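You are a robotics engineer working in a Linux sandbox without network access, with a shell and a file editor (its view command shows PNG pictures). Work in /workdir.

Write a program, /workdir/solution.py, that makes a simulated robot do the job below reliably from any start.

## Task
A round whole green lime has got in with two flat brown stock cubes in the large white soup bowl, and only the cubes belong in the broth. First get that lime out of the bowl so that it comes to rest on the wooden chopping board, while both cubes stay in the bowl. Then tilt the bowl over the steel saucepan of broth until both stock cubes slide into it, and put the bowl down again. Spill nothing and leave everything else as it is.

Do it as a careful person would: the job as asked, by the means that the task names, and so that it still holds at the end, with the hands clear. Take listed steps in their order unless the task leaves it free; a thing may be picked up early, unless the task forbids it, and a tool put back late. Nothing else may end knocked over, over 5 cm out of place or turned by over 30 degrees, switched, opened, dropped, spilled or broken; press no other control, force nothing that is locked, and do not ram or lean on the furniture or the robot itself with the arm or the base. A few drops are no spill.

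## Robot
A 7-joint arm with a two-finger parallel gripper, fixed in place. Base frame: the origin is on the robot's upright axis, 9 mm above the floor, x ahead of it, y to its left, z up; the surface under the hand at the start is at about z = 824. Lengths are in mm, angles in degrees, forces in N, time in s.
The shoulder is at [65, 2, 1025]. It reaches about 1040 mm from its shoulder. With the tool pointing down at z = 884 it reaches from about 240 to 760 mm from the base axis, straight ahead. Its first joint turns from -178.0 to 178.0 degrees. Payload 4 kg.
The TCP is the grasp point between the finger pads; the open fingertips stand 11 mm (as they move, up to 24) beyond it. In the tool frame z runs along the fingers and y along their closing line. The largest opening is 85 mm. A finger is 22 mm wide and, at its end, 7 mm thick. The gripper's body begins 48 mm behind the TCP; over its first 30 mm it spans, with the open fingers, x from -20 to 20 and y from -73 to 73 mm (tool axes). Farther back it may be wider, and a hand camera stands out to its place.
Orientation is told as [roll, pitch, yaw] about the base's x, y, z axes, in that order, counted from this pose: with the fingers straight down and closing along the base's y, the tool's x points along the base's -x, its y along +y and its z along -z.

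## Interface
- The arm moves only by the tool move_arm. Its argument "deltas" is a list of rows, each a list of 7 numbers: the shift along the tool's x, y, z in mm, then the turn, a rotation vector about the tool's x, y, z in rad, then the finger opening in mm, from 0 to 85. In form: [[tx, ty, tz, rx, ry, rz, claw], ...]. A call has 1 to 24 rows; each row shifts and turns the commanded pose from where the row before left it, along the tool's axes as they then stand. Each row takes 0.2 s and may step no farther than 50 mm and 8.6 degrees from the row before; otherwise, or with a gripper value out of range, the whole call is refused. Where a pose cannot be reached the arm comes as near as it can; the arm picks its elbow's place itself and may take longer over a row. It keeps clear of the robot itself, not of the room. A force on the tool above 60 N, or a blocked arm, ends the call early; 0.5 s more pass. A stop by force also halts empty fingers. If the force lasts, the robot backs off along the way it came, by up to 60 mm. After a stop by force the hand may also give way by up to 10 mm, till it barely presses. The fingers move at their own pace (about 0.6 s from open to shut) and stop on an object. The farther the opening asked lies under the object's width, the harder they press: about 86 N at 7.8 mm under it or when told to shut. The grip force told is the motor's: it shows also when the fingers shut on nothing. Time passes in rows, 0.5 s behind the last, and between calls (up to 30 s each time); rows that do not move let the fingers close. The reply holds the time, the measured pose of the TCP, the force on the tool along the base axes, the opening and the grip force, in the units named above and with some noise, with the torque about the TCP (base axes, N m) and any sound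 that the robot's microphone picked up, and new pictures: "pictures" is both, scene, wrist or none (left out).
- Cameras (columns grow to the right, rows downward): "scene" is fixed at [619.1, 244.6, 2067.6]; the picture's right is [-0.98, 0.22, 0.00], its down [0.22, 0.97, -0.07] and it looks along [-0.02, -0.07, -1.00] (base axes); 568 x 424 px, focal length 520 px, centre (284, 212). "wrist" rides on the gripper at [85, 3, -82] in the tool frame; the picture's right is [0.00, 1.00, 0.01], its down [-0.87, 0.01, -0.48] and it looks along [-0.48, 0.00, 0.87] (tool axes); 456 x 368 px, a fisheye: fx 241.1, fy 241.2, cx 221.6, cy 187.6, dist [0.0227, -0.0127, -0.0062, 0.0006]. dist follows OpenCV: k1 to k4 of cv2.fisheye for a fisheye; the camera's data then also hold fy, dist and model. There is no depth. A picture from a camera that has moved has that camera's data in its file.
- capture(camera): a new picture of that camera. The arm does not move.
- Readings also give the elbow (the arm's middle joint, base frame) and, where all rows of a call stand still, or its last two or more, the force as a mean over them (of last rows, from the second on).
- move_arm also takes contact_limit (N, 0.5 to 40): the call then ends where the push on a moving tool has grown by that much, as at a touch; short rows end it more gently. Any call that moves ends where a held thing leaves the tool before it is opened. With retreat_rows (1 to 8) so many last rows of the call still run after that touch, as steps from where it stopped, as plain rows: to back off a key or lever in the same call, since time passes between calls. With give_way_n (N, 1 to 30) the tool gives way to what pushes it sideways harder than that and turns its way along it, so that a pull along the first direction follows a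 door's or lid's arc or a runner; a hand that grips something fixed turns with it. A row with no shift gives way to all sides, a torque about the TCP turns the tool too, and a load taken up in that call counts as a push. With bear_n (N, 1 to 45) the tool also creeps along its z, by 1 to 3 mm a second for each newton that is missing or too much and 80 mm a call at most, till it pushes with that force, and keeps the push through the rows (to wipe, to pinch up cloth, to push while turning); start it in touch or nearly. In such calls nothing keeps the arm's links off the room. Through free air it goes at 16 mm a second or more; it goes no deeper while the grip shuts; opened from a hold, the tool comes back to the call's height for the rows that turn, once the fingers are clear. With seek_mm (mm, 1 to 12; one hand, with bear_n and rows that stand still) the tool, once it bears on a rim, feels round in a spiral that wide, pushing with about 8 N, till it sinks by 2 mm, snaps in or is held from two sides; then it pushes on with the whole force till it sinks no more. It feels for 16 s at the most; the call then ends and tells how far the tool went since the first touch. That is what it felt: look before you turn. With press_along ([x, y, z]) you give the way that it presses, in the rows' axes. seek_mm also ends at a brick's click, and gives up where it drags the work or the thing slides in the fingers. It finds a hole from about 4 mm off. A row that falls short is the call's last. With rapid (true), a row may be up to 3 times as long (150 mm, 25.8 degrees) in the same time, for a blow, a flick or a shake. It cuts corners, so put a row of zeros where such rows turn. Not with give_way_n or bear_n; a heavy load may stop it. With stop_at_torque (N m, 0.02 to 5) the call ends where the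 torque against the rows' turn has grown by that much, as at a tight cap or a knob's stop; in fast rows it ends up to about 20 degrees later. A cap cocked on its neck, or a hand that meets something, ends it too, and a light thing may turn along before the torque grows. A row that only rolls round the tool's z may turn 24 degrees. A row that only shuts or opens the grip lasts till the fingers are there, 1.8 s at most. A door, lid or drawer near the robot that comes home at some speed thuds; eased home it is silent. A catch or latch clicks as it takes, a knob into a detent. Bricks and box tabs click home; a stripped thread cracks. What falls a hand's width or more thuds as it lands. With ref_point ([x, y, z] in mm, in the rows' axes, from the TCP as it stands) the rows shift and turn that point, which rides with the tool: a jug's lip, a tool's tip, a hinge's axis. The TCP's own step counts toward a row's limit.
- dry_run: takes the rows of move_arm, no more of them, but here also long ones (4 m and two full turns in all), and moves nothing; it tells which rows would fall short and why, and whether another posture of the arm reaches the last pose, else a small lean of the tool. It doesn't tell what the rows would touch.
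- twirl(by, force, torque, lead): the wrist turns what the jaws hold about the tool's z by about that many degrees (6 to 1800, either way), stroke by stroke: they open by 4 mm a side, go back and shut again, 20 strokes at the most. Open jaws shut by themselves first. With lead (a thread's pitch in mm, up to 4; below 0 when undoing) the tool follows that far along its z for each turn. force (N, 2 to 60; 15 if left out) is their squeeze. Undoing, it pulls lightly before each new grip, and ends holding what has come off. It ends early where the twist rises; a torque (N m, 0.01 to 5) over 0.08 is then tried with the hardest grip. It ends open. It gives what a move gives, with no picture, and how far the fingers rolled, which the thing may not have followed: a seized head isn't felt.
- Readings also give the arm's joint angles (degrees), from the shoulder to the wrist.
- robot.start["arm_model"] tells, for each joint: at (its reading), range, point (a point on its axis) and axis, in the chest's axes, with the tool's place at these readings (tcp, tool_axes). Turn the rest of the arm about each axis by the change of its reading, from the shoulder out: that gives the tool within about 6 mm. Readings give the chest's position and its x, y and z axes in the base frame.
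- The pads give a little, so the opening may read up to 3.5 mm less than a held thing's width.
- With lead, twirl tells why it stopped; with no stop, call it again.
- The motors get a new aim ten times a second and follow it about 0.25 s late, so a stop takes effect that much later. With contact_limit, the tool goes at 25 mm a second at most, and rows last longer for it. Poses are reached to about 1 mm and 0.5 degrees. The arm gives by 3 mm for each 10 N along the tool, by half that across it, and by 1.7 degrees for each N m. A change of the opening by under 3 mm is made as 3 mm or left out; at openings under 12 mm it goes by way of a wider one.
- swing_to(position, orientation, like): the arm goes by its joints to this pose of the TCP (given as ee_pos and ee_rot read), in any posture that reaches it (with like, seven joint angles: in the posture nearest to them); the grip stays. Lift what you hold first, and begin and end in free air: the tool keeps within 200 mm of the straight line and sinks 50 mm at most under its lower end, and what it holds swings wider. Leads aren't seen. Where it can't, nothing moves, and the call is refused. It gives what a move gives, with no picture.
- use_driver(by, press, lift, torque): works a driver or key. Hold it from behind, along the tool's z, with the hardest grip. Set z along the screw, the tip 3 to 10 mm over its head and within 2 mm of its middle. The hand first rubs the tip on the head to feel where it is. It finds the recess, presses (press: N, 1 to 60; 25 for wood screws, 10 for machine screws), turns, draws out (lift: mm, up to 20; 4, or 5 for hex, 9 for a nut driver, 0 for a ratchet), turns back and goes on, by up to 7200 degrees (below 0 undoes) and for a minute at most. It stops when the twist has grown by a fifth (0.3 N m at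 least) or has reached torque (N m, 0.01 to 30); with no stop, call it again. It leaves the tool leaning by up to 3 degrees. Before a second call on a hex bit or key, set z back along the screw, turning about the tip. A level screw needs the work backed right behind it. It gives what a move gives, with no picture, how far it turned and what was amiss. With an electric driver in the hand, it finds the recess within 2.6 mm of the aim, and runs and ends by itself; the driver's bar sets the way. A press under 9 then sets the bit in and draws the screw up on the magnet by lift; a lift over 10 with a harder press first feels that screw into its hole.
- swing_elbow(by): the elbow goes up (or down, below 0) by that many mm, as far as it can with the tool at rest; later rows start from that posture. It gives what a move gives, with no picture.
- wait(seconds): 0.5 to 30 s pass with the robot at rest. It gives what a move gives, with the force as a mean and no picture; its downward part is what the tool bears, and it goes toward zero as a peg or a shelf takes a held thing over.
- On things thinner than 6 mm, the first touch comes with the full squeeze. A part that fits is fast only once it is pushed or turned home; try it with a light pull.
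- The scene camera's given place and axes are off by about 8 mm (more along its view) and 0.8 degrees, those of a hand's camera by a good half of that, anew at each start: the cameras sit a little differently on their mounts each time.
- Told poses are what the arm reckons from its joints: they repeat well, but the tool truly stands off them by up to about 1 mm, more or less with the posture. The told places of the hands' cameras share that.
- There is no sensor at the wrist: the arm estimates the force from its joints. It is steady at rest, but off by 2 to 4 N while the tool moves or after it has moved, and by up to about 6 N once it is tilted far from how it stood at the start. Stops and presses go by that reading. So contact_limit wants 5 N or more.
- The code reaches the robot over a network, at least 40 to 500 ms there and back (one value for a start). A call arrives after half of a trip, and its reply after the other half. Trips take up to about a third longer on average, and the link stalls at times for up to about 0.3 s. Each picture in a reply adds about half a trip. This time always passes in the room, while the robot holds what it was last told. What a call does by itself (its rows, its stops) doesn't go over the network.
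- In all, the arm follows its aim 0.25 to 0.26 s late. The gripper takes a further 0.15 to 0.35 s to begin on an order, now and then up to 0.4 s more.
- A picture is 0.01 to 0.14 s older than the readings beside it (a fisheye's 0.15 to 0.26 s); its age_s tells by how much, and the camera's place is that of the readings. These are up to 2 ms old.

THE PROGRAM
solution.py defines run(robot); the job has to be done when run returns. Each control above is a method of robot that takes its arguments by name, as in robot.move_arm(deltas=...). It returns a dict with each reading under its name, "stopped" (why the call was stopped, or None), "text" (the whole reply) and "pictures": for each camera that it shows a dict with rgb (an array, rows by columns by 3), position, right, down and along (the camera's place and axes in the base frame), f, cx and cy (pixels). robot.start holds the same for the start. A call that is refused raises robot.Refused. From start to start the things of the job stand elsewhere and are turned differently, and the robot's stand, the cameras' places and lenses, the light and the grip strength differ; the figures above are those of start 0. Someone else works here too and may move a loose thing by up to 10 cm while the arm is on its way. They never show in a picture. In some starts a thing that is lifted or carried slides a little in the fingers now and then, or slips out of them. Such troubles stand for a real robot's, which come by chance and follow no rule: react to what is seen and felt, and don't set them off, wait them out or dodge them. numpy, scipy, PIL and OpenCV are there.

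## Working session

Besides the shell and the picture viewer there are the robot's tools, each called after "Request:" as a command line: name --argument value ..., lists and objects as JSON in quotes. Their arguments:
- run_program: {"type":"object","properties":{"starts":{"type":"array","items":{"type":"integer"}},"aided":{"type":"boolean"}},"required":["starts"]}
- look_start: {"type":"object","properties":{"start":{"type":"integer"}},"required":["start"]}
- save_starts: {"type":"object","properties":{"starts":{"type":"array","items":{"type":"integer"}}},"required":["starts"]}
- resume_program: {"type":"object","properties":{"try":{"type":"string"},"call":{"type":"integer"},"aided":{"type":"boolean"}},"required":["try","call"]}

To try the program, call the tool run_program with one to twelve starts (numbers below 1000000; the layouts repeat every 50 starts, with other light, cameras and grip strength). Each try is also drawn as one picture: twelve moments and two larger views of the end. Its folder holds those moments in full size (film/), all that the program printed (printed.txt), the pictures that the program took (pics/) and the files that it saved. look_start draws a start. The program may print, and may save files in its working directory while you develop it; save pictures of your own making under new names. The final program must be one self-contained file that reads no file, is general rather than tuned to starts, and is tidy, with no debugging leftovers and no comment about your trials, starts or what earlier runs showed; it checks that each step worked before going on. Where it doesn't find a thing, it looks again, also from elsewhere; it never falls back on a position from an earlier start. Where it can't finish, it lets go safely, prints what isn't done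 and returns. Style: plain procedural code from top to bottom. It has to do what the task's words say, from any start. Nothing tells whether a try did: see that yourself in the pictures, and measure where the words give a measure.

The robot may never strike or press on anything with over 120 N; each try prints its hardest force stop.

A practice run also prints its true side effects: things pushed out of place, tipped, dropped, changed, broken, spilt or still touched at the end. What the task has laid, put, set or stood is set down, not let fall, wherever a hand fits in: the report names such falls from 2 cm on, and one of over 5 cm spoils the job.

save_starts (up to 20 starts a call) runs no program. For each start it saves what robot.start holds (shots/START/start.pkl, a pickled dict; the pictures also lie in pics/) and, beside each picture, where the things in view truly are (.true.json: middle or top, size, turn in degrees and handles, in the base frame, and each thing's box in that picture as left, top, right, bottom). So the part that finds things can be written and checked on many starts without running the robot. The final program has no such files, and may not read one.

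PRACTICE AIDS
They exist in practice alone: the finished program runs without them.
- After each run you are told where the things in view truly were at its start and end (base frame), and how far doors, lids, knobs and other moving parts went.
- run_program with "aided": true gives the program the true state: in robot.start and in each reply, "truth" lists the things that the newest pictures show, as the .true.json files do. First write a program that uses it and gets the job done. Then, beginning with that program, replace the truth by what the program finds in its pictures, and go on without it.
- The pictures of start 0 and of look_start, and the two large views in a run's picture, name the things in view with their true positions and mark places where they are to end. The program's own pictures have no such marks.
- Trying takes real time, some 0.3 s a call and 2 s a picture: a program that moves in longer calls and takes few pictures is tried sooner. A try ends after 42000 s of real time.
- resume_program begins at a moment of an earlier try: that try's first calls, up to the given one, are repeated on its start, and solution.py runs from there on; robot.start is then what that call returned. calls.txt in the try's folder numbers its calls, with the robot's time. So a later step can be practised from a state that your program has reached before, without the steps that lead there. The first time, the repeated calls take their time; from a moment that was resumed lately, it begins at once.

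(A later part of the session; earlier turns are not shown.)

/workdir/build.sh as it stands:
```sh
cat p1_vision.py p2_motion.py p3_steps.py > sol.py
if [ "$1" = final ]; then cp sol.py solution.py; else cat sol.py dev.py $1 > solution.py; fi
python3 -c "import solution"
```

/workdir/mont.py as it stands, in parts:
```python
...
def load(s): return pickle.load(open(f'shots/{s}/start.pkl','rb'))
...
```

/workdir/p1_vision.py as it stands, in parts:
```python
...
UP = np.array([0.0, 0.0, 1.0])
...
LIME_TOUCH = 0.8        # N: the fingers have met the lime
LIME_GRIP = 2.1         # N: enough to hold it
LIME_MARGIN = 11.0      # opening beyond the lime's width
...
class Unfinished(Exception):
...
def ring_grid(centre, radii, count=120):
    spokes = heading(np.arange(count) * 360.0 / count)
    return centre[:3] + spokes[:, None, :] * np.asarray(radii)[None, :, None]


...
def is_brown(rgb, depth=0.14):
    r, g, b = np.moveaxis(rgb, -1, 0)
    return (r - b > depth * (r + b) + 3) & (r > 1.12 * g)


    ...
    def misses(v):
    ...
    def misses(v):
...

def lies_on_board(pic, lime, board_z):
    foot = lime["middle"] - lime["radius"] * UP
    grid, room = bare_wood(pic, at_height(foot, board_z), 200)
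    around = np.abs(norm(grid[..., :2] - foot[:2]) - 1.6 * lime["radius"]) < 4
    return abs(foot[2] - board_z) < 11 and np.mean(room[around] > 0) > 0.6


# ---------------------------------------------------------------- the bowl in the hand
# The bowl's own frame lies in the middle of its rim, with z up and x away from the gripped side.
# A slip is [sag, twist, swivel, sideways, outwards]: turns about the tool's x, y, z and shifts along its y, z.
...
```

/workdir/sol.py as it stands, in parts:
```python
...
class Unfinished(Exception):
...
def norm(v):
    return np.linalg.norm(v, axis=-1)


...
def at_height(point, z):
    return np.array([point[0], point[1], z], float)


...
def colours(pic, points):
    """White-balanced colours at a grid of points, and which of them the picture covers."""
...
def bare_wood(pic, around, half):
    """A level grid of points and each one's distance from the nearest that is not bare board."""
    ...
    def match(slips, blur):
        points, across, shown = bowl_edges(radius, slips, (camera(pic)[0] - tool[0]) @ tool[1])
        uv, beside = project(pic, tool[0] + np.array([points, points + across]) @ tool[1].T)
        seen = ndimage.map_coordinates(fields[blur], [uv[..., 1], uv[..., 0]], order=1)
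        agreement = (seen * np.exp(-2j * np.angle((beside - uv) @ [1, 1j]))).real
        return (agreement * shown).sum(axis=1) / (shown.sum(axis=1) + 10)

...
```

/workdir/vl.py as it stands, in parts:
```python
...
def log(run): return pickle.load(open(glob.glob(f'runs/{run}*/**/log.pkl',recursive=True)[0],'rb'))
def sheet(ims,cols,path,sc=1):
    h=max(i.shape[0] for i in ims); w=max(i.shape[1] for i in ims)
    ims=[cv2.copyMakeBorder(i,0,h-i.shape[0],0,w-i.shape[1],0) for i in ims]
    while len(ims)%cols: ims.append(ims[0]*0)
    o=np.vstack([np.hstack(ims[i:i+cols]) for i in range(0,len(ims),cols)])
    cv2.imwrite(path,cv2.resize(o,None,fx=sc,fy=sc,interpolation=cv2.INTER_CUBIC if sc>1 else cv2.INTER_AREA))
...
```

```bash
cd /workdir && grep -n '"slope"' p*.py; ls runs | tail -8; cat runs/033_start58/printed.txt | tail -30; ls runs/033_start58 runs/033_start58/film; cat summ.py; cat dev.py
```

```text
p1_vision.py:286:    return {"middle": v[:3], "radius": v[3], "yaw": v[5], "slope": v[6],
031_start5
032_start5
033_start12
033_start17
033_start5
033_start54
033_start56
033_start58
runs/033_start58:
calls.txt
film
film.png
log.pkl
pics
printed.txt
solution.py
trace.txt

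runs/033_start58/film:
00_0s.png
01_4s.png
02_12s.png
03_17s.png
04_25s.png
05_31s.png
06_31s.png
07_37s.png
08_42s.png
09_48s.png
10_54s.png
11_59s.png
import sys,glob,re
for d in sorted(glob.glob(f'runs/{sys.argv[1]}*'),key=lambda d:int(d.split('start')[1])):
    T=open(d+'/trace.txt').read().split('\n')
    g=lambda n:[l.split('-> ')[1] for l in T if l.strip().startswith(n+' ->')]
    tf=lambda n:''.join(x[0] for x in g(n))
    sl=[[float(x) for x in re.findall(r'-?\d+\.?\d*',l)] for l in g('fit_slip')]
    W=[re.search(r' w([\d.]+) g(\d+)',l).groups() for l in T if re.match(r'\d+ (pour|carry_to_pan|put_bowl_down) .* P ',l)]
    odd=[l.split(' t')[0]+':'+l.split("['")[-1][:60] for l in T if ("['" in l or '["' in l) and not ('lower_to_touch' in l and 'force on the tool changed' in l)]
    print(d[5:],'lime',tf('grip_lime'),[re.search(r' w([\d.]+ g\d+)',l)[1] for l in T if re.match(r'\d+ (squeeze_lime|carry_lime) ',l)],g('board_shift'),tf('lies_on_board'),'bowl',tf('pick_bowl'),tf('carry_to_pan'),'cubes',tf('count_cubes'),tf('shows_cubes'),'spill',tf('shows_spill'),
      'g',W and W[0][1],'w',W and (min(float(w[0]) for w in W),max(float(w[0]) for w in W)),'slip',sl and ('%.2f'%min(s[0] for s in sl),*[round(max((s[k] for s in sl),key=abs)) for k in (1,2,5)]),odd or '')


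import pickle as _pk
np.set_printoptions(precision=1,suppress=True,linewidth=200,legacy='1.25')
_LOG=[]; _STACK=['']; _OUT=[]; _J={}
def _fmt(v):
    if isinstance(v,dict): return '<pic>' if 'rgb' in v else '{'+' '.join(k[:3]+'='+_fmt(x) for k,x in v.items())+'}'
    if isinstance(v,(tuple,list)): return '('+' '.join(map(_fmt,v))+')'
    if isinstance(v,np.ndarray): return str(v) if v.size<9 else '..'
    if isinstance(v,(float,np.floating)): return '%.2f'%v
    return str(v) if not isinstance(v,SimpleNamespace) else ''
def _wrap(n):
    f=globals()[n]
    def g(*a,**k):
        _STACK.append(n)
        try: r=f(*a,**k)
        finally: _STACK.pop()
        if n=='begin': _J['j']=r
        _OUT.append('      %s -> %s'%(n,_fmt(r))); return r
    globals()[n]=g
for _n in 'begin search_bowl measure_bowl fit_rim_and_mount locate_bowl spot_bowl spot_pan locate_pan fit_lime measure_lime search_lime grip_lime squeeze_lime holds_lime board_shift free_spot find_board carry_lime release_lime lower_to_touch lies_on_board count_cubes pick_bowl carry_to_pan pour put_bowl_down release_bowl fit_slip shows_cubes choose_lip_side shows_spill'.split():
    if _n in globals(): _wrap(_n)
class _Spy:
    def __init__(s,r): s.r=r; s.start=r.start; s.Refused=r.Refused; _LOG.append(('start',r.start))
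    def __getattr__(s,n):
        def f(**k):
            r=getattr(s.r,n)(**k); i=len(_LOG); j=_J.get('j')
            r['_state']={a:_pk.loads(_pk.dumps(getattr(j,a))) for a in ('mount','gains','bowl','pan','slip','stand','board_z') if hasattr(j,a)}
            _LOG.append(('%d %s'%(i,_STACK[-1]),r))
            if 'ee_pos' in r:
                extra=[l[:110] for l in r['text'].split('\n') if l.split(':')[0] not in ('t','ee_pos','ee_rot','contact_force','ft_torque','width','grip_force','joint angles','elbow','chest position','chest axes') and 'joints allow' not in l and 'mean' not in l]
                _OUT.append('%d %s t%.0f %s F%s w%.1f g%.0f j%s %s %s'%(i,_STACK[-1],r['t'],np.array(r['ee_pos']),np.round(r['contact_force']).astype(int),r['width'],r['grip_force'],np.round(r['joint angles']).astype(int),'P' if r.get('pictures') else '',extra or ''))
            if r.get('truth') and j is not None and j.holding=='bowl' and 'ee_pos' in r:
                Rt=Rotation.from_euler('xyz',r['ee_rot'],degrees=True).as_matrix()@TOOL_DOWN; c,A=bowl_in_tool(j.bowl[3],np.zeros(5))
                for t in r['truth']:
                    if t['name']=='soup bowl': _OUT[-1]+=' TRUESLIP %s tilt %.0f/%.0f'%((np.array(t['centre'])-r['ee_pos'])@Rt-(c-A[:,2]*.455*j.bowl[3]),t['tilt'],np.degrees(np.arccos((Rt@A)[2,2])))
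            if r.get('truth'):
                _OUT.append('         TRUE '+' | '.join('%s %s t%.0f'%(t['name'][-4:],np.round(t['centre']).astype(int),t.get('tilt',0)) for t in r['truth'] if t['name'] in ('lime','soup bowl','stock cube','saucepan') and 'centre' in t))
            return r
        return f
_run=run
def run(robot):
    try: _run(_Spy(robot))
    finally:
        _pk.dump(_LOG,open('log.pkl','wb')); open('trace.txt','w').write('\n'.join(_OUT)+'\n')
```

```bash
cd /workdir && cut -c1-200 runs/033_start58/trace.txt | grep -v squeeze_lime | tail -42; echo ------; cut -c1-200 runs/033_start54/trace.txt | grep -v squeeze_lime | tail -42; cat vl.py show.py
```

```text
11 locate_bowl t25 [ 436.5  120.3 1002.9] F[-2  0  0] w85.2 g0 j[13 15 -6 98  2 67 96] P 
         TRUE lime [416 141 881] t20 | bowl [414 162 878] t0 | epan [532 514 901] t0 | cube [431 168 859] t0 | cube [396 165 859] t0
      spot_bowl -> (0.84 [415.2 161.3 909.1  70.4])
      locate_bowl -> <pic>
12 grip_lime t27 [414.8 163.8 961. ] F[-2  1  0] w52.0 g0 j[34 21 -1 99 15 68 42] P 
         TRUE lime [416 141 881] t20 | bowl [414 162 878] t0 | epan [532 514 901] t0 | cube [431 168 859] t0 | cube [396 165 859] t0
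13 grip_lime t31 [414.4 145.1 888.3] F[-1  1  1] w52.0 g0 j[ 34  26   1 107  16  55  40]  
         TRUE lime [416 141 881] t20 | bowl [414 162 878] t0 | epan [532 514 901] t0 | cube [431 168 859] t0 | cube [396 165 859] t0
         TRUE lime [416 141 881] t22 | bowl [414 162 878] t0 | epan [532 514 901] t0 | cube [431 168 859] t0 | cube [396 165 859] t0
         TRUE lime [416 142 881] t22 | bowl [414 162 878] t0 | epan [532 514 901] t0 | cube [431 168 859] t0 | cube [396 166 859] t0
         TRUE lime [416 146 878] t29 | bowl [414 162 878] t0 | epan [532 514 901] t0 | cube [428 174 859] t0 | cube [400 173 859] t0
         TRUE lime [417 146 878] t30 | bowl [414 162 878] t0 | epan [532 514 901] t0 | cube [428 174 859] t0 | cube [400 173 859] t0
         TRUE lime [416 146 878] t30 | bowl [414 162 878] t0 | epan [532 514 901] t0 | cube [428 174 859] t0 | cube [400 173 859] t0
         TRUE lime [416 146 878] t30 | bowl [414 162 878] t0 | epan [532 514 901] t0 | cube [428 174 859] t0 | cube [400 173 859] t0
         TRUE lime [416 146 878] t30 | bowl [414 162 878] t0 | epan [532 514 901] t0 | cube [428 174 859] t0 | cube [400 173 859] t0
         TRUE lime [416 146 878] t30 | bowl [414 162 878] t0 | epan [532 514 901] t0 | cube [428 174 859] t0 | cube [400 173 859] t0
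         TRUE lime [416 146 878] t30 | bowl [414 162 878] t0 | epan [532 514 901] t0 | cube [428 174 859] t0 | cube [400 173 859] t0
         TRUE lime [416 146 878] t30 | bowl [414 162 878] t0 | epan [532 514 901] t0 | cube [428 174 859] t0 | cube [400 173 859] t0
         TRUE lime [416 146 878] t30 | bowl [414 162 878] t0 | epan [532 514 901] t0 | cube [428 174 859] t0 | cube [400 173 859] t0
      grip_lime -> True
25 carry_lime t48 [608.5 -41.3 917.2] F[-1  0  0] w42.8 g2 j[-5 38 -1 76  1 66 90] P 
         TRUE lime [609 -39 907] t44 | bowl [414 162 878] t0 | epan [532 514 901] t0 | cube [428 174 859] t0 | cube [400 173 859] t0
      holds_lime -> True
      board_shift -> 8.25
26 lower_to_touch t51 [609.5 -41.1 893.5] F[-2  2  2] w42.4 g2 j[-5 40 -1 77  0 63 90]  
         TRUE lime [610 -35 890] t25 | bowl [414 162 878] t0 | epan [532 514 901] t0 | cube [428 174 859] t0 | cube [400 173 859] t0
      lower_to_touch -> None
27 release_lime t53 [609.1 -41.7 892.7] F[-2  1  1] w47.5 g0 j[-5 40 -1 77  0 63 90]  
         TRUE lime [613 -35 889] t24 | bowl [414 162 878] t0 | epan [532 514 901] t0 | cube [428 174 859] t0 | cube [400 173 859] t0
28 release_lime t54 [609.1 -41.7 892.7] F[-2  1  1] w57.6 g0 j[-5 40 -1 77  0 63 90]  
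         TRUE lime [614 -35 889] t25 | bowl [414 162 878] t0 | epan [532 514 901] t0 | cube [428 174 859] t0 | cube [400 173 859] t0
      release_lime -> None
      carry_lime -> None
29  t56 [608.7 -41.6 947.2] F[-2  0 -2] w57.6 g0 j[-5 37 -1 72  0 71 90]  
         TRUE lime [614 -35 889] t25 | bowl [414 162 878] t0 | epan [532 514 901] t0 | cube [428 174 859] t0 | cube [400 173 859] t0
30 measure_lime t57 [ 555.   -82.2 1001.3] F[-1  2  0] w85.2 g0 j[-10  28  -1  77   1  75  95] P 
         TRUE lime [614 -35 889] t25 | bowl [414 162 878] t0 | epan [532 514 901] t0 | cube [428 174 859] t0 | cube [400 173 859] t0
31 measure_lime t59 [ 671.6  -82.2 1001. ] F[-3  0 -1] w85.2 g0 j[-8 46 -1 46  1 88 94] P 
         TRUE lime [614 -35 889] t25 | bowl [414 162 878] t0 | epan [532 514 901] t0 | cube [428 174 859] t0 | cube [400 173 859] t0
      fit_lime -> {mid=[613.5 -34.5 887.8] rad=21.31 yaw=89.71 slo=-2.56 mis=0.47}
      measure_lime -> {mid=[613.5 -34.5 887.8] rad=21.31 yaw=89.71 slo=-2.56 mis=0.47}
      lies_on_board -> True
------
33 grip_lime t70 [ 664.9 -113.5  914.1] F[ 0 -1  2] w60.4 g0 j[-7 48  8 58 -7 74 93]  
         TRUE lime [ 664 -112  911] t0 | bowl [427 139 899] t0 | epan [592 507 922] t0 | cube [442 150 879] t0 | cube [413 149 879] t0
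         TRUE lime [ 664 -112  911] t0 | bowl [427 139 899] t0 | epan [592 507 922] t0 | cube [442 150 879] t0 | cube [413 149 879] t0
         TRUE lime [ 664 -112  911] t0 | bowl [427 139 899] t0 | epan [592 507 922] t0 | cube [442 150 879] t0 | cube [413 149 879] t0
         TRUE lime [ 664 -112  911] t0 | bowl [427 139 899] t0 | epan [592 507 922] t0 | cube [442 150 879] t0 | cube [413 149 879] t0
         TRUE lime [ 664 -112  911] t0 | bowl [427 139 899] t0 | epan [592 507 922] t0 | cube [442 150 879] t0 | cube [413 149 879] t0
         TRUE lime [ 664 -112  911] t0 | bowl [427 139 899] t0 | epan [592 507 922] t0 | cube [442 150 879] t0 | cube [413 149 879] t0
         TRUE lime [ 664 -112  911] t0 | bowl [427 139 899] t0 | epan [592 507 922] t0 | cube [442 150 879] t0 | cube [413 149 879] t0
         TRUE lime [ 664 -112  911] t0 | bowl [427 139 899] t0 | epan [592 507 922] t0 | cube [442 150 879] t0 | cube [413 149 879] t0
         TRUE lime [ 664 -112  911] t0 | bowl [427 139 899] t0 | epan [592 507 922] t0 | cube [442 150 879] t0 | cube [413 149 879] t0
         TRUE lime [ 664 -112  911] t0 | bowl [427 139 899] t0 | epan [592 507 922] t0 | cube [442 150 879] t0 | cube [413 149 879] t0
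         TRUE lime [ 664 -112  911] t0 | bowl [427 139 899] t0 | epan [592 507 922] t0 | cube [442 150 879] t0 | cube [413 149 879] t0
         TRUE lime [ 664 -112  911] t0 | bowl [427 139 899] t0 | epan [592 507 922] t0 | cube [442 150 879] t0 | cube [413 149 879] t0
         TRUE lime [ 664 -112  911] t0 | bowl [427 139 899] t0 | epan [592 507 922] t0 | cube [442 150 879] t0 | cube [413 149 879] t0
         TRUE lime [ 665 -112  911] t0 | bowl [427 139 899] t0 | epan [592 507 922] t0 | cube [442 150 879] t0 | cube [413 149 879] t0
         TRUE lime [ 665 -112  911] t0 | bowl [427 139 899] t0 | epan [592 507 922] t0 | cube [442 150 879] t0 | cube [413 149 879] t0
         TRUE lime [ 665 -112  911] t0 | bowl [427 139 899] t0 | epan [592 507 922] t0 | cube [442 150 879] t0 | cube [413 149 879] t0
         TRUE lime [ 665 -112  911] t0 | bowl [427 139 899] t0 | epan [592 507 922] t0 | cube [442 150 879] t0 | cube [413 149 879] t0
         TRUE lime [ 665 -112  911] t0 | bowl [427 139 899] t0 | epan [592 507 922] t0 | cube [442 150 879] t0 | cube [413 149 879] t0
      grip_lime -> True
51 carry_lime t95 [ 663.3 -127.6  936.1] F[ 2  0 -1] w48.8 g1 j[-9 47  8 55 -6 78 94] P 
         TRUE lime [ 663 -126  933] t1 | bowl [427 139 899] t0 | epan [592 507 922] t0 | cube [442 150 879] t0 | cube [413 149 879] t0
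      holds_lime -> True
      board_shift -> 0.00
52 lower_to_touch t98 [ 663.7 -127.1  913.2] F[ 3 -1  2] w48.8 g2 j[-8 48  9 58 -7 75 94]  
         TRUE lime [ 664 -126  911] t0 | bowl [427 139 899] t0 | epan [592 507 922] t0 | cube [442 150 879] t0 | cube [413 149 879] t0
      lower_to_touch -> None
53 release_lime t100 [ 663.7 -126.9  913. ] F[2 0 0] w53.6 g0 j[-8 48  9 58 -7 75 94]  
         TRUE lime [ 664 -126  911] t0 | bowl [427 139 899] t0 | epan [592 507 922] t0 | cube [442 150 879] t0 | cube [413 149 879] t0
54 release_lime t102 [ 663.7 -127.   913. ] F[ 2 -1  0] w63.6 g0 j[-8 48  9 58 -7 75 94]  
         TRUE lime [ 664 -126  911] t0 | bowl [427 139 899] t0 | epan [592 507 922] t0 | cube [442 150 879] t0 | cube [413 149 879] t0
      release_lime -> None
      carry_lime -> None
55  t104 [ 663.2 -127.8  967.8] F[-2  0 -1] w63.6 g0 j[-8 46  9 51 -6 83 94]  
         TRUE lime [ 664 -126  911] t0 | bowl [427 139 899] t0 | epan [592 507 922] t0 | cube [442 150 879] t0 | cube [413 149 879] t0
56 measure_lime t105 [ 596.5 -154.9 1023.9] F[ 2  1 -1] w85.2 g0 j[-12  36   9  60  -5  84  98] P 
         TRUE lime [ 664 -126  911] t0 | bowl [427 139 899] t0 | epan [592 507 922] t0 | cube [442 150 879] t0 | cube [413 149 879] t0
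57 measure_lime t107 [ 694.9 -176.1 1027.7] F[ 0  1 -1] w85.2 g0 j[-14  50   8  34  -7  92  96] P 
         TRUE lime [ 664 -126  911] t0 | bowl [427 139 899] t0 | epan [592 507 922] t0 | cube [442 150 879] t0 | cube [413 149 879] t0
      fit_lime -> {mid=[ 664.  -127.4  909.5] rad=24.60 yaw=79.00 slo=-13.84 mis=0.57}
      measure_lime -> {mid=[ 664.  -127.4  909.5] rad=24.60 yaw=79.00 slo=-13.84 mis=0.57}
      lies_on_board -> True
import pickle,sys,numpy as np,cv2,glob
def log(run): return pickle.load(open(glob.glob(f'runs/{run}*/**/log.pkl',recursive=True)[0],'rb'))
def sheet(ims,cols,path,sc=1):
    h=max(i.shape[0] for i in ims); w=max(i.shape[1] for i in ims)
    ims=[cv2.copyMakeBorder(i,0,h-i.shape[0],0,w-i.shape[1],0) for i in ims]
    while len(ims)%cols: ims.append(ims[0]*0)
    o=np.vstack([np.hstack(ims[i:i+cols]) for i in range(0,len(ims),cols)])
    cv2.imwrite(path,cv2.resize(o,None,fx=sc,fy=sc,interpolation=cv2.INTER_CUBIC if sc>1 else cv2.INTER_AREA))
if __name__=='__main__':
    ims=[]
    for tag,r in log(sys.argv[1]):
        for c,p in (r.get('pictures') or {}).items():
            if c in sys.argv[2]:
                im=p['rgb'][:,:,::-1].copy(); cv2.putText(im,tag,(5,20),0,0.6,(0,0,255),2); ims.append(im)
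    sheet(ims,4,'v/a.png',float(sys.argv[3]) if len(sys.argv)>3 else 1)
import sys
from vl import *
# usage: show.py run scale cols idx[s]...
L=log(sys.argv[1]); ims=[]
for a in sys.argv[4:]:
    tag,r=L[int(a.rstrip('s'))]; im=r['pictures']['scene' if a.endswith('s') else 'wrist']['rgb'][:,:,::-1].copy()
    if a.endswith('s'): im=cv2.resize(im,(493,368),interpolation=cv2.INTER_AREA)
    cv2.putText(im,tag,(5,24),0,0.8,(0,0,255),2); ims.append(im)
sheet(ims,int(sys.argv[3]),'v/a.png',float(sys.argv[2]))
```

View /workdir/runs/033_start58/film.png

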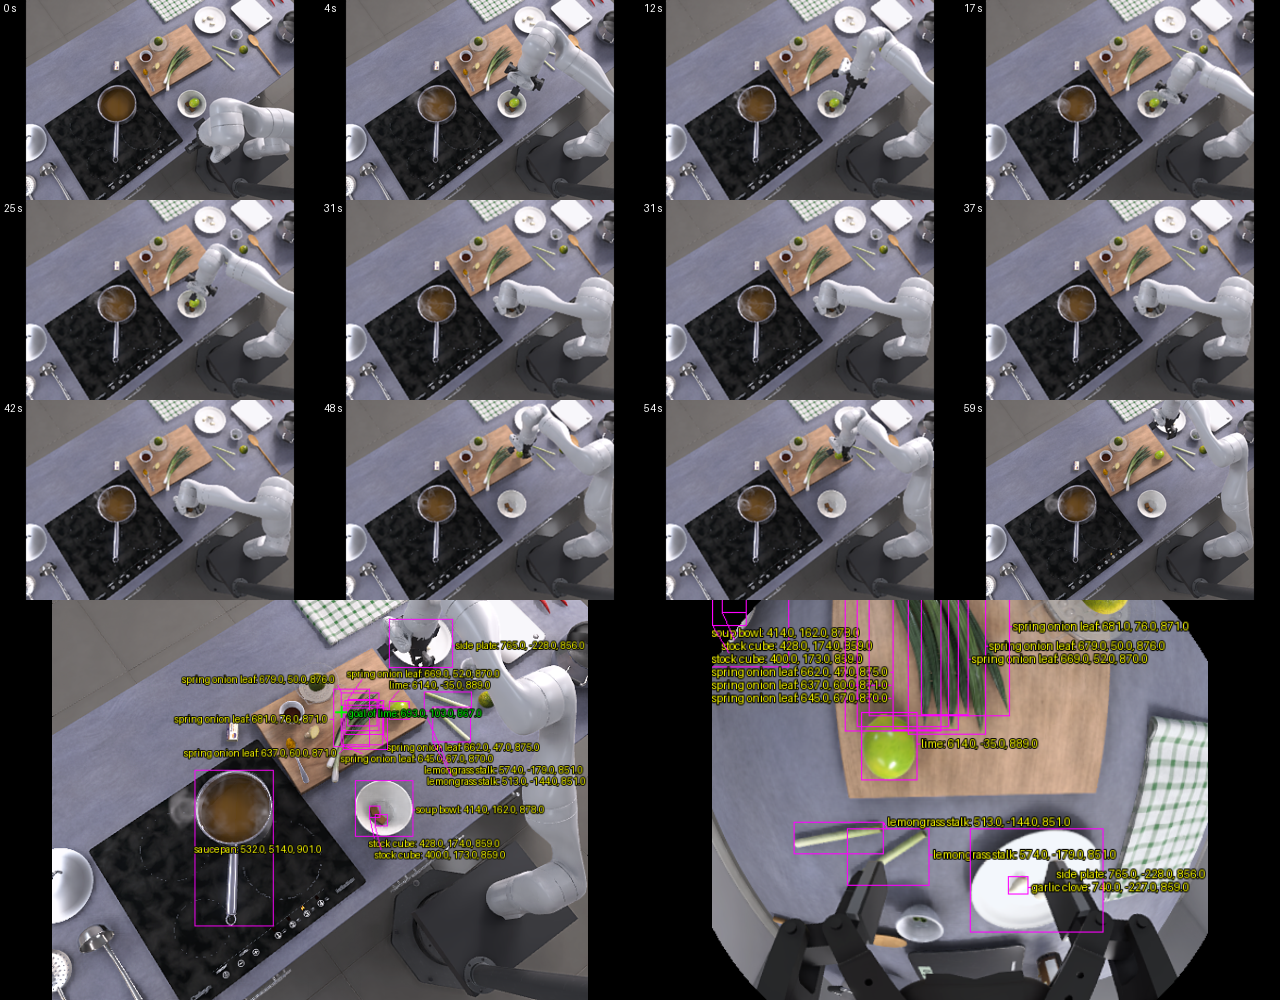

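```bash
cd /workdir && sh build.sh && cat > lob.py <<'E'
import sys,glob,re,pickle,numpy as np,cv2
import sol as S
from vl import sheet
ims=[]
for d in sorted(glob.glob('runs/02[3-9]*')+glob.glob('runs/03*')):
    try: L=pickle.load(open(d+'/log.pkl','rb')); T=open(d+'/trace.txt').read().split('\n')
    except Exception: continue
    out=[]
    for i,l in enumerate(T):
        if 'lies_on_board ->' in l:
            m=re.search(r'mid=\[(.*?)\] rad=([\d.]+)',T[i-1]); 
            if not m: continue
            lime={'middle':np.array(m[1].split(),float),'radius':float(m[2])}
            k=next(int(x.split()[0]) for x in T[i::-1] if re.match(r'\d+ .* P ',x))
            r=L[k][1]; st=r['_state']
            pic=dict(r['pictures']['wrist'],mount=st['mount'],gain=st['gains']['wrist'])
            foot=lime['middle']-lime['radius']*S.UP
            grid,room=S.bare_wood(pic,S.at_height(foot,st['board_z']),200)
            around=np.abs(S.norm(grid[...,:2]-foot[:2])-1.6*lime['radius'])<4
            f=np.mean(room[around]>0)
            out.append('%s dz%.0f f%.2f'%(l.split()[-1][0],foot[2]-st['board_z'],f))
            if 0.1<f<0.7:
                rgb=S.colours(pic,grid)[0].clip(0,255).astype(np.uint8)[...,::-1].copy()
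                b=rgb.copy(); b[room==0]//=3; b[around&(room>0)]=(0,255,0); b[around&(room==0)]=(0,0,255)
                ims+= [rgb,b]
    print(d[5:],out)
if ims: sheet(ims[:12],4,'v/a.png',1.5)
E
python3 lob.py
```

```text
023_start5 []
024_start5 []
025_start5 []
026_start10 ['F dz-5 f0.00', 'T dz-2 f0.75', 'T dz-2 f0.77']
026_start12 ['F dz-8 f0.00', 'T dz-2 f0.86', 'T dz-1 f0.84']
026_start13 ['F dz-4 f0.00', 'T dz-2 f0.86', 'T dz-2 f0.83']
026_start17 ['F dz-9 f0.00', 'T dz-1 f0.84', 'T dz1 f0.83']
026_start5 ['F dz-7 f0.00', 'T dz-3 f0.89', 'T dz-5 f0.88']
026_start51 ['F dz-6 f0.00', 'T dz-1 f0.76', 'T dz-1 f0.79']
026_start52 ['F dz-5 f0.00', 'T dz-1 f0.90', 'T dz-2 f0.90']
026_start54 ['F dz-6 f0.00', 'F dz-3 f0.39', 'T dz-2 f0.75', 'T dz-3 f0.75']
026_start56 ['F dz-6 f0.00', 'T dz-4 f0.89', 'T dz-4 f0.86']
026_start57 ['F dz-10 f0.00', 'T dz-2 f0.88', 'T dz-5 f0.89']
026_start58 ['F dz-7 f0.00', 'T dz2 f0.84', 'T dz-1 f0.86']
026_start59 ['F dz-7 f0.00', 'T dz-2 f0.88', 'T dz-6 f0.92']
027_start17 []
028_start5 []
029_start5 []
030_start5 []
031_start5 []
032_start5 []
033_start12 ['F dz-7 f0.00', 'T dz-5 f0.87']
033_start17 ['F dz-12 f0.00', 'T dz0 f0.86']
033_start5 ['F dz-7 f0.00', 'T dz-0 f0.89']
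033_start54 ['F dz-6 f0.00', 'F dz-1 f0.36', 'T dz-2 f0.75']
033_start56 ['F dz-5 f0.00', 'T dz-2 f0.88']
033_start58 ['F dz-6 f0.00', 'T dz0 f0.75']
```

View /workdir/v/a.png

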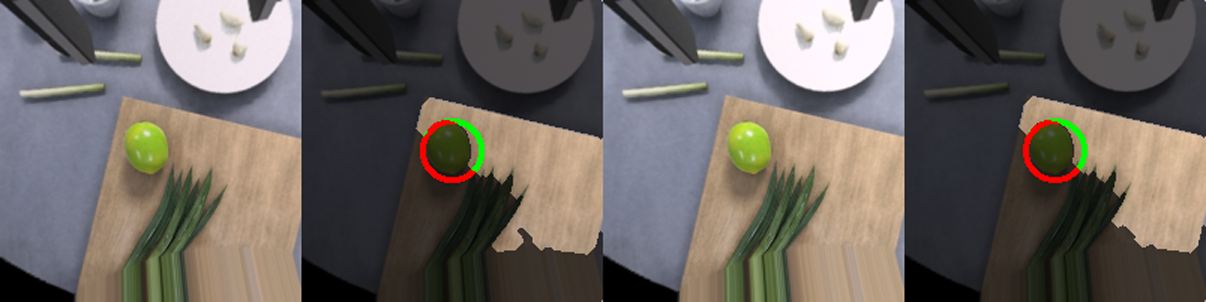

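```bash
cd /workdir && python3 - <<'E'
import re
s=open('p1_vision.py').read()
old=s[s.index('def lies_on_board'):s.index('# ---------------------------------------------------------------- the bowl in the hand')]
new='''def lies_on_board(pic, lime, board_z):
    """Whether the lime rests at the board's height, with wood on most sides."""
    foot = lime["middle"] - lime["radius"] * UP
    rgb, inside = colours(pic, ring_grid(at_height(foot, board_z), lime["radius"] * np.linspace(1.2, 2.0, 16)))
    wooden = (is_brown(rgb) & inside).mean(axis=1) > 0.2
    return abs(foot[2] - board_z) < 11 and wooden.mean() > 0.65


'''
s=s.replace(old,new)
s=s.replace('''    return {"middle": v[:3], "radius": v[3], "yaw": v[5], "slope": v[6],
            "misfit": np.percentile(np.abs(misses(v)), 75)}''','''    return {"middle": v[:3], "radius": v[3], "yaw": v[5], "misfit": np.percentile(np.abs(misses(v)), 75)}''')
s=s.replace('LIME_GRIP = 2.1 ','LIME_GRIP = 1.7 ')
open('p1_vision.py','w').write(s)
s=open('lob.py').read()
s=s.replace("f=np.mean(room[around]>0)","rgb,ins=S.colours(pic,S.ring_grid(S.at_height(foot,st['board_z']),lime['radius']*np.linspace(1.2,2.0,16))); f=((S.is_brown(rgb)&ins).mean(axis=1)>0.2).mean()")
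s=s.replace("glob.glob('runs/02[3-9]*')","glob.glob('runs/01*')+glob.glob('runs/02*')").replace("    print(d[5:],out)","    if out: print(d[5:],out)")
open('lob.py','w').write(s)
E
sh build.sh && python3 lob.py 2>&1 | tail -60
```

```text
010_start1 ['F dz-7 f0.29', 'T dz-3 f1.00']
010_start10 ['F dz-4 f0.23', 'T dz-2 f1.00']
010_start2 ['F dz-6 f0.27', 'T dz-4 f0.99']
010_start5 ['F dz-5 f0.27', 'T dz-2 f1.00']
011_start11 ['F dz-7 f0.24', 'T dz0 f1.00']
011_start12 ['F dz-7 f0.28', 'T dz-3 f1.00']
011_start13 ['F dz-5 f0.28', 'T dz1 f1.00', 'T dz-1 f1.00']
011_start14 ['F dz-6 f0.29', 'T dz-2 f1.00', 'T dz-1 f1.00']
011_start15 ['F dz-7 f0.28', 'T dz1 f0.95', 'T dz-3 f1.00']
011_start16 ['F dz-6 f0.26', 'T dz-2 f0.93', 'T dz-4 f0.95']
011_start17 ['F dz-10 f0.28', 'T dz-1 f1.00', 'T dz-2 f1.00']
011_start4 ['F dz-5 f0.27', 'T dz-4 f1.00', 'T dz-2 f1.00']
011_start6 ['F dz-4 f0.00', 'T dz-2 f1.00', 'T dz-3 f1.00']
011_start7 ['F dz-11 f0.28', 'T dz-5 f1.00', 'T dz-3 f1.00']
011_start8 ['F dz-7 f0.29', 'T dz-1 f1.00', 'T dz-0 f1.00']
011_start9 ['F dz-9 f0.26', 'T dz-5 f1.00', 'T dz-4 f1.00']
013_start10 ['F dz-4 f0.23', 'T dz-4 f1.00', 'T dz-3 f1.00']
013_start12 ['F dz-8 f0.27', 'T dz-2 f1.00', 'T dz-3 f1.00']
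013_start13 ['F dz-3 f0.30', 'T dz1 f1.00', 'T dz-2 f1.00']
013_start17 ['F dz-11 f0.28', 'T dz-1 f1.00', 'T dz-0 f1.00']
013_start5 ['F dz-5 f0.28', 'F dz-3 f0.28']
013_start8 ['F dz-7 f0.29', 'T dz-0 f1.00', 'T dz-0 f1.00']
022_start10 ['F dz-5 f0.23', 'T dz-2 f1.00', 'T dz-4 f1.00']
022_start13 ['F dz-6 f0.29', 'T dz3 f1.00', 'T dz-1 f1.00']
022_start17 ['F dz-4 f0.29', 'T dz0 f1.00', 'T dz4 f0.98']
022_start18 ['F dz-2 f0.00', 'T dz-2 f0.96', 'T dz-2 f0.96']
022_start19 ['F dz-13 f0.25', 'T dz-5 f1.00', 'T dz-1 f1.00']
022_start5 ['F dz-5 f0.27', 'T dz-4 f1.00', 'T dz-6 f1.00']
022_start55 ['F dz-7 f0.28', 'T dz-4 f1.00', 'T dz-4 f1.00']
022_start63 ['F dz-5 f0.28', 'T dz-1 f1.00', 'T dz-1 f1.00']
026_start10 ['F dz-5 f0.23', 'T dz-2 f0.98', 'T dz-2 f1.00']
026_start12 ['F dz-8 f0.28', 'T dz-2 f1.00', 'T dz-1 f1.00']
026_start13 ['F dz-4 f0.28', 'T dz-2 f1.00', 'T dz-2 f1.00']
026_start17 ['F dz-9 f0.29', 'T dz-1 f1.00', 'T dz1 f1.00']
026_start5 ['F dz-7 f0.27', 'T dz-3 f1.00', 'T dz-5 f1.00']
026_start51 ['F dz-6 f0.28', 'T dz-1 f1.00', 'T dz-1 f1.00']
026_start52 ['F dz-5 f0.28', 'T dz-1 f1.00', 'T dz-2 f1.00']
026_start54 ['F dz-6 f0.28', 'F dz-3 f1.00', 'T dz-2 f1.00', 'T dz-3 f1.00']
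026_start56 ['F dz-6 f0.00', 'T dz-4 f1.00', 'T dz-4 f1.00']
026_start57 ['F dz-10 f0.28', 'T dz-2 f1.00', 'T dz-5 f1.00']
026_start58 ['F dz-7 f0.27', 'T dz2 f1.00', 'T dz-1 f1.00']
026_start59 ['F dz-7 f0.26', 'T dz-2 f1.00', 'T dz-6 f1.00']
033_start12 ['F dz-7 f0.27', 'T dz-5 f1.00']
033_start17 ['F dz-12 f0.28', 'T dz0 f1.00']
033_start5 ['F dz-7 f0.27', 'T dz-0 f1.00']
033_start54 ['F dz-6 f0.28', 'F dz-1 f1.00', 'T dz-2 f1.00']
033_start56 ['F dz-5 f0.00', 'T dz-2 f1.00']
033_start58 ['F dz-6 f0.28', 'T dz0 f1.00']
```

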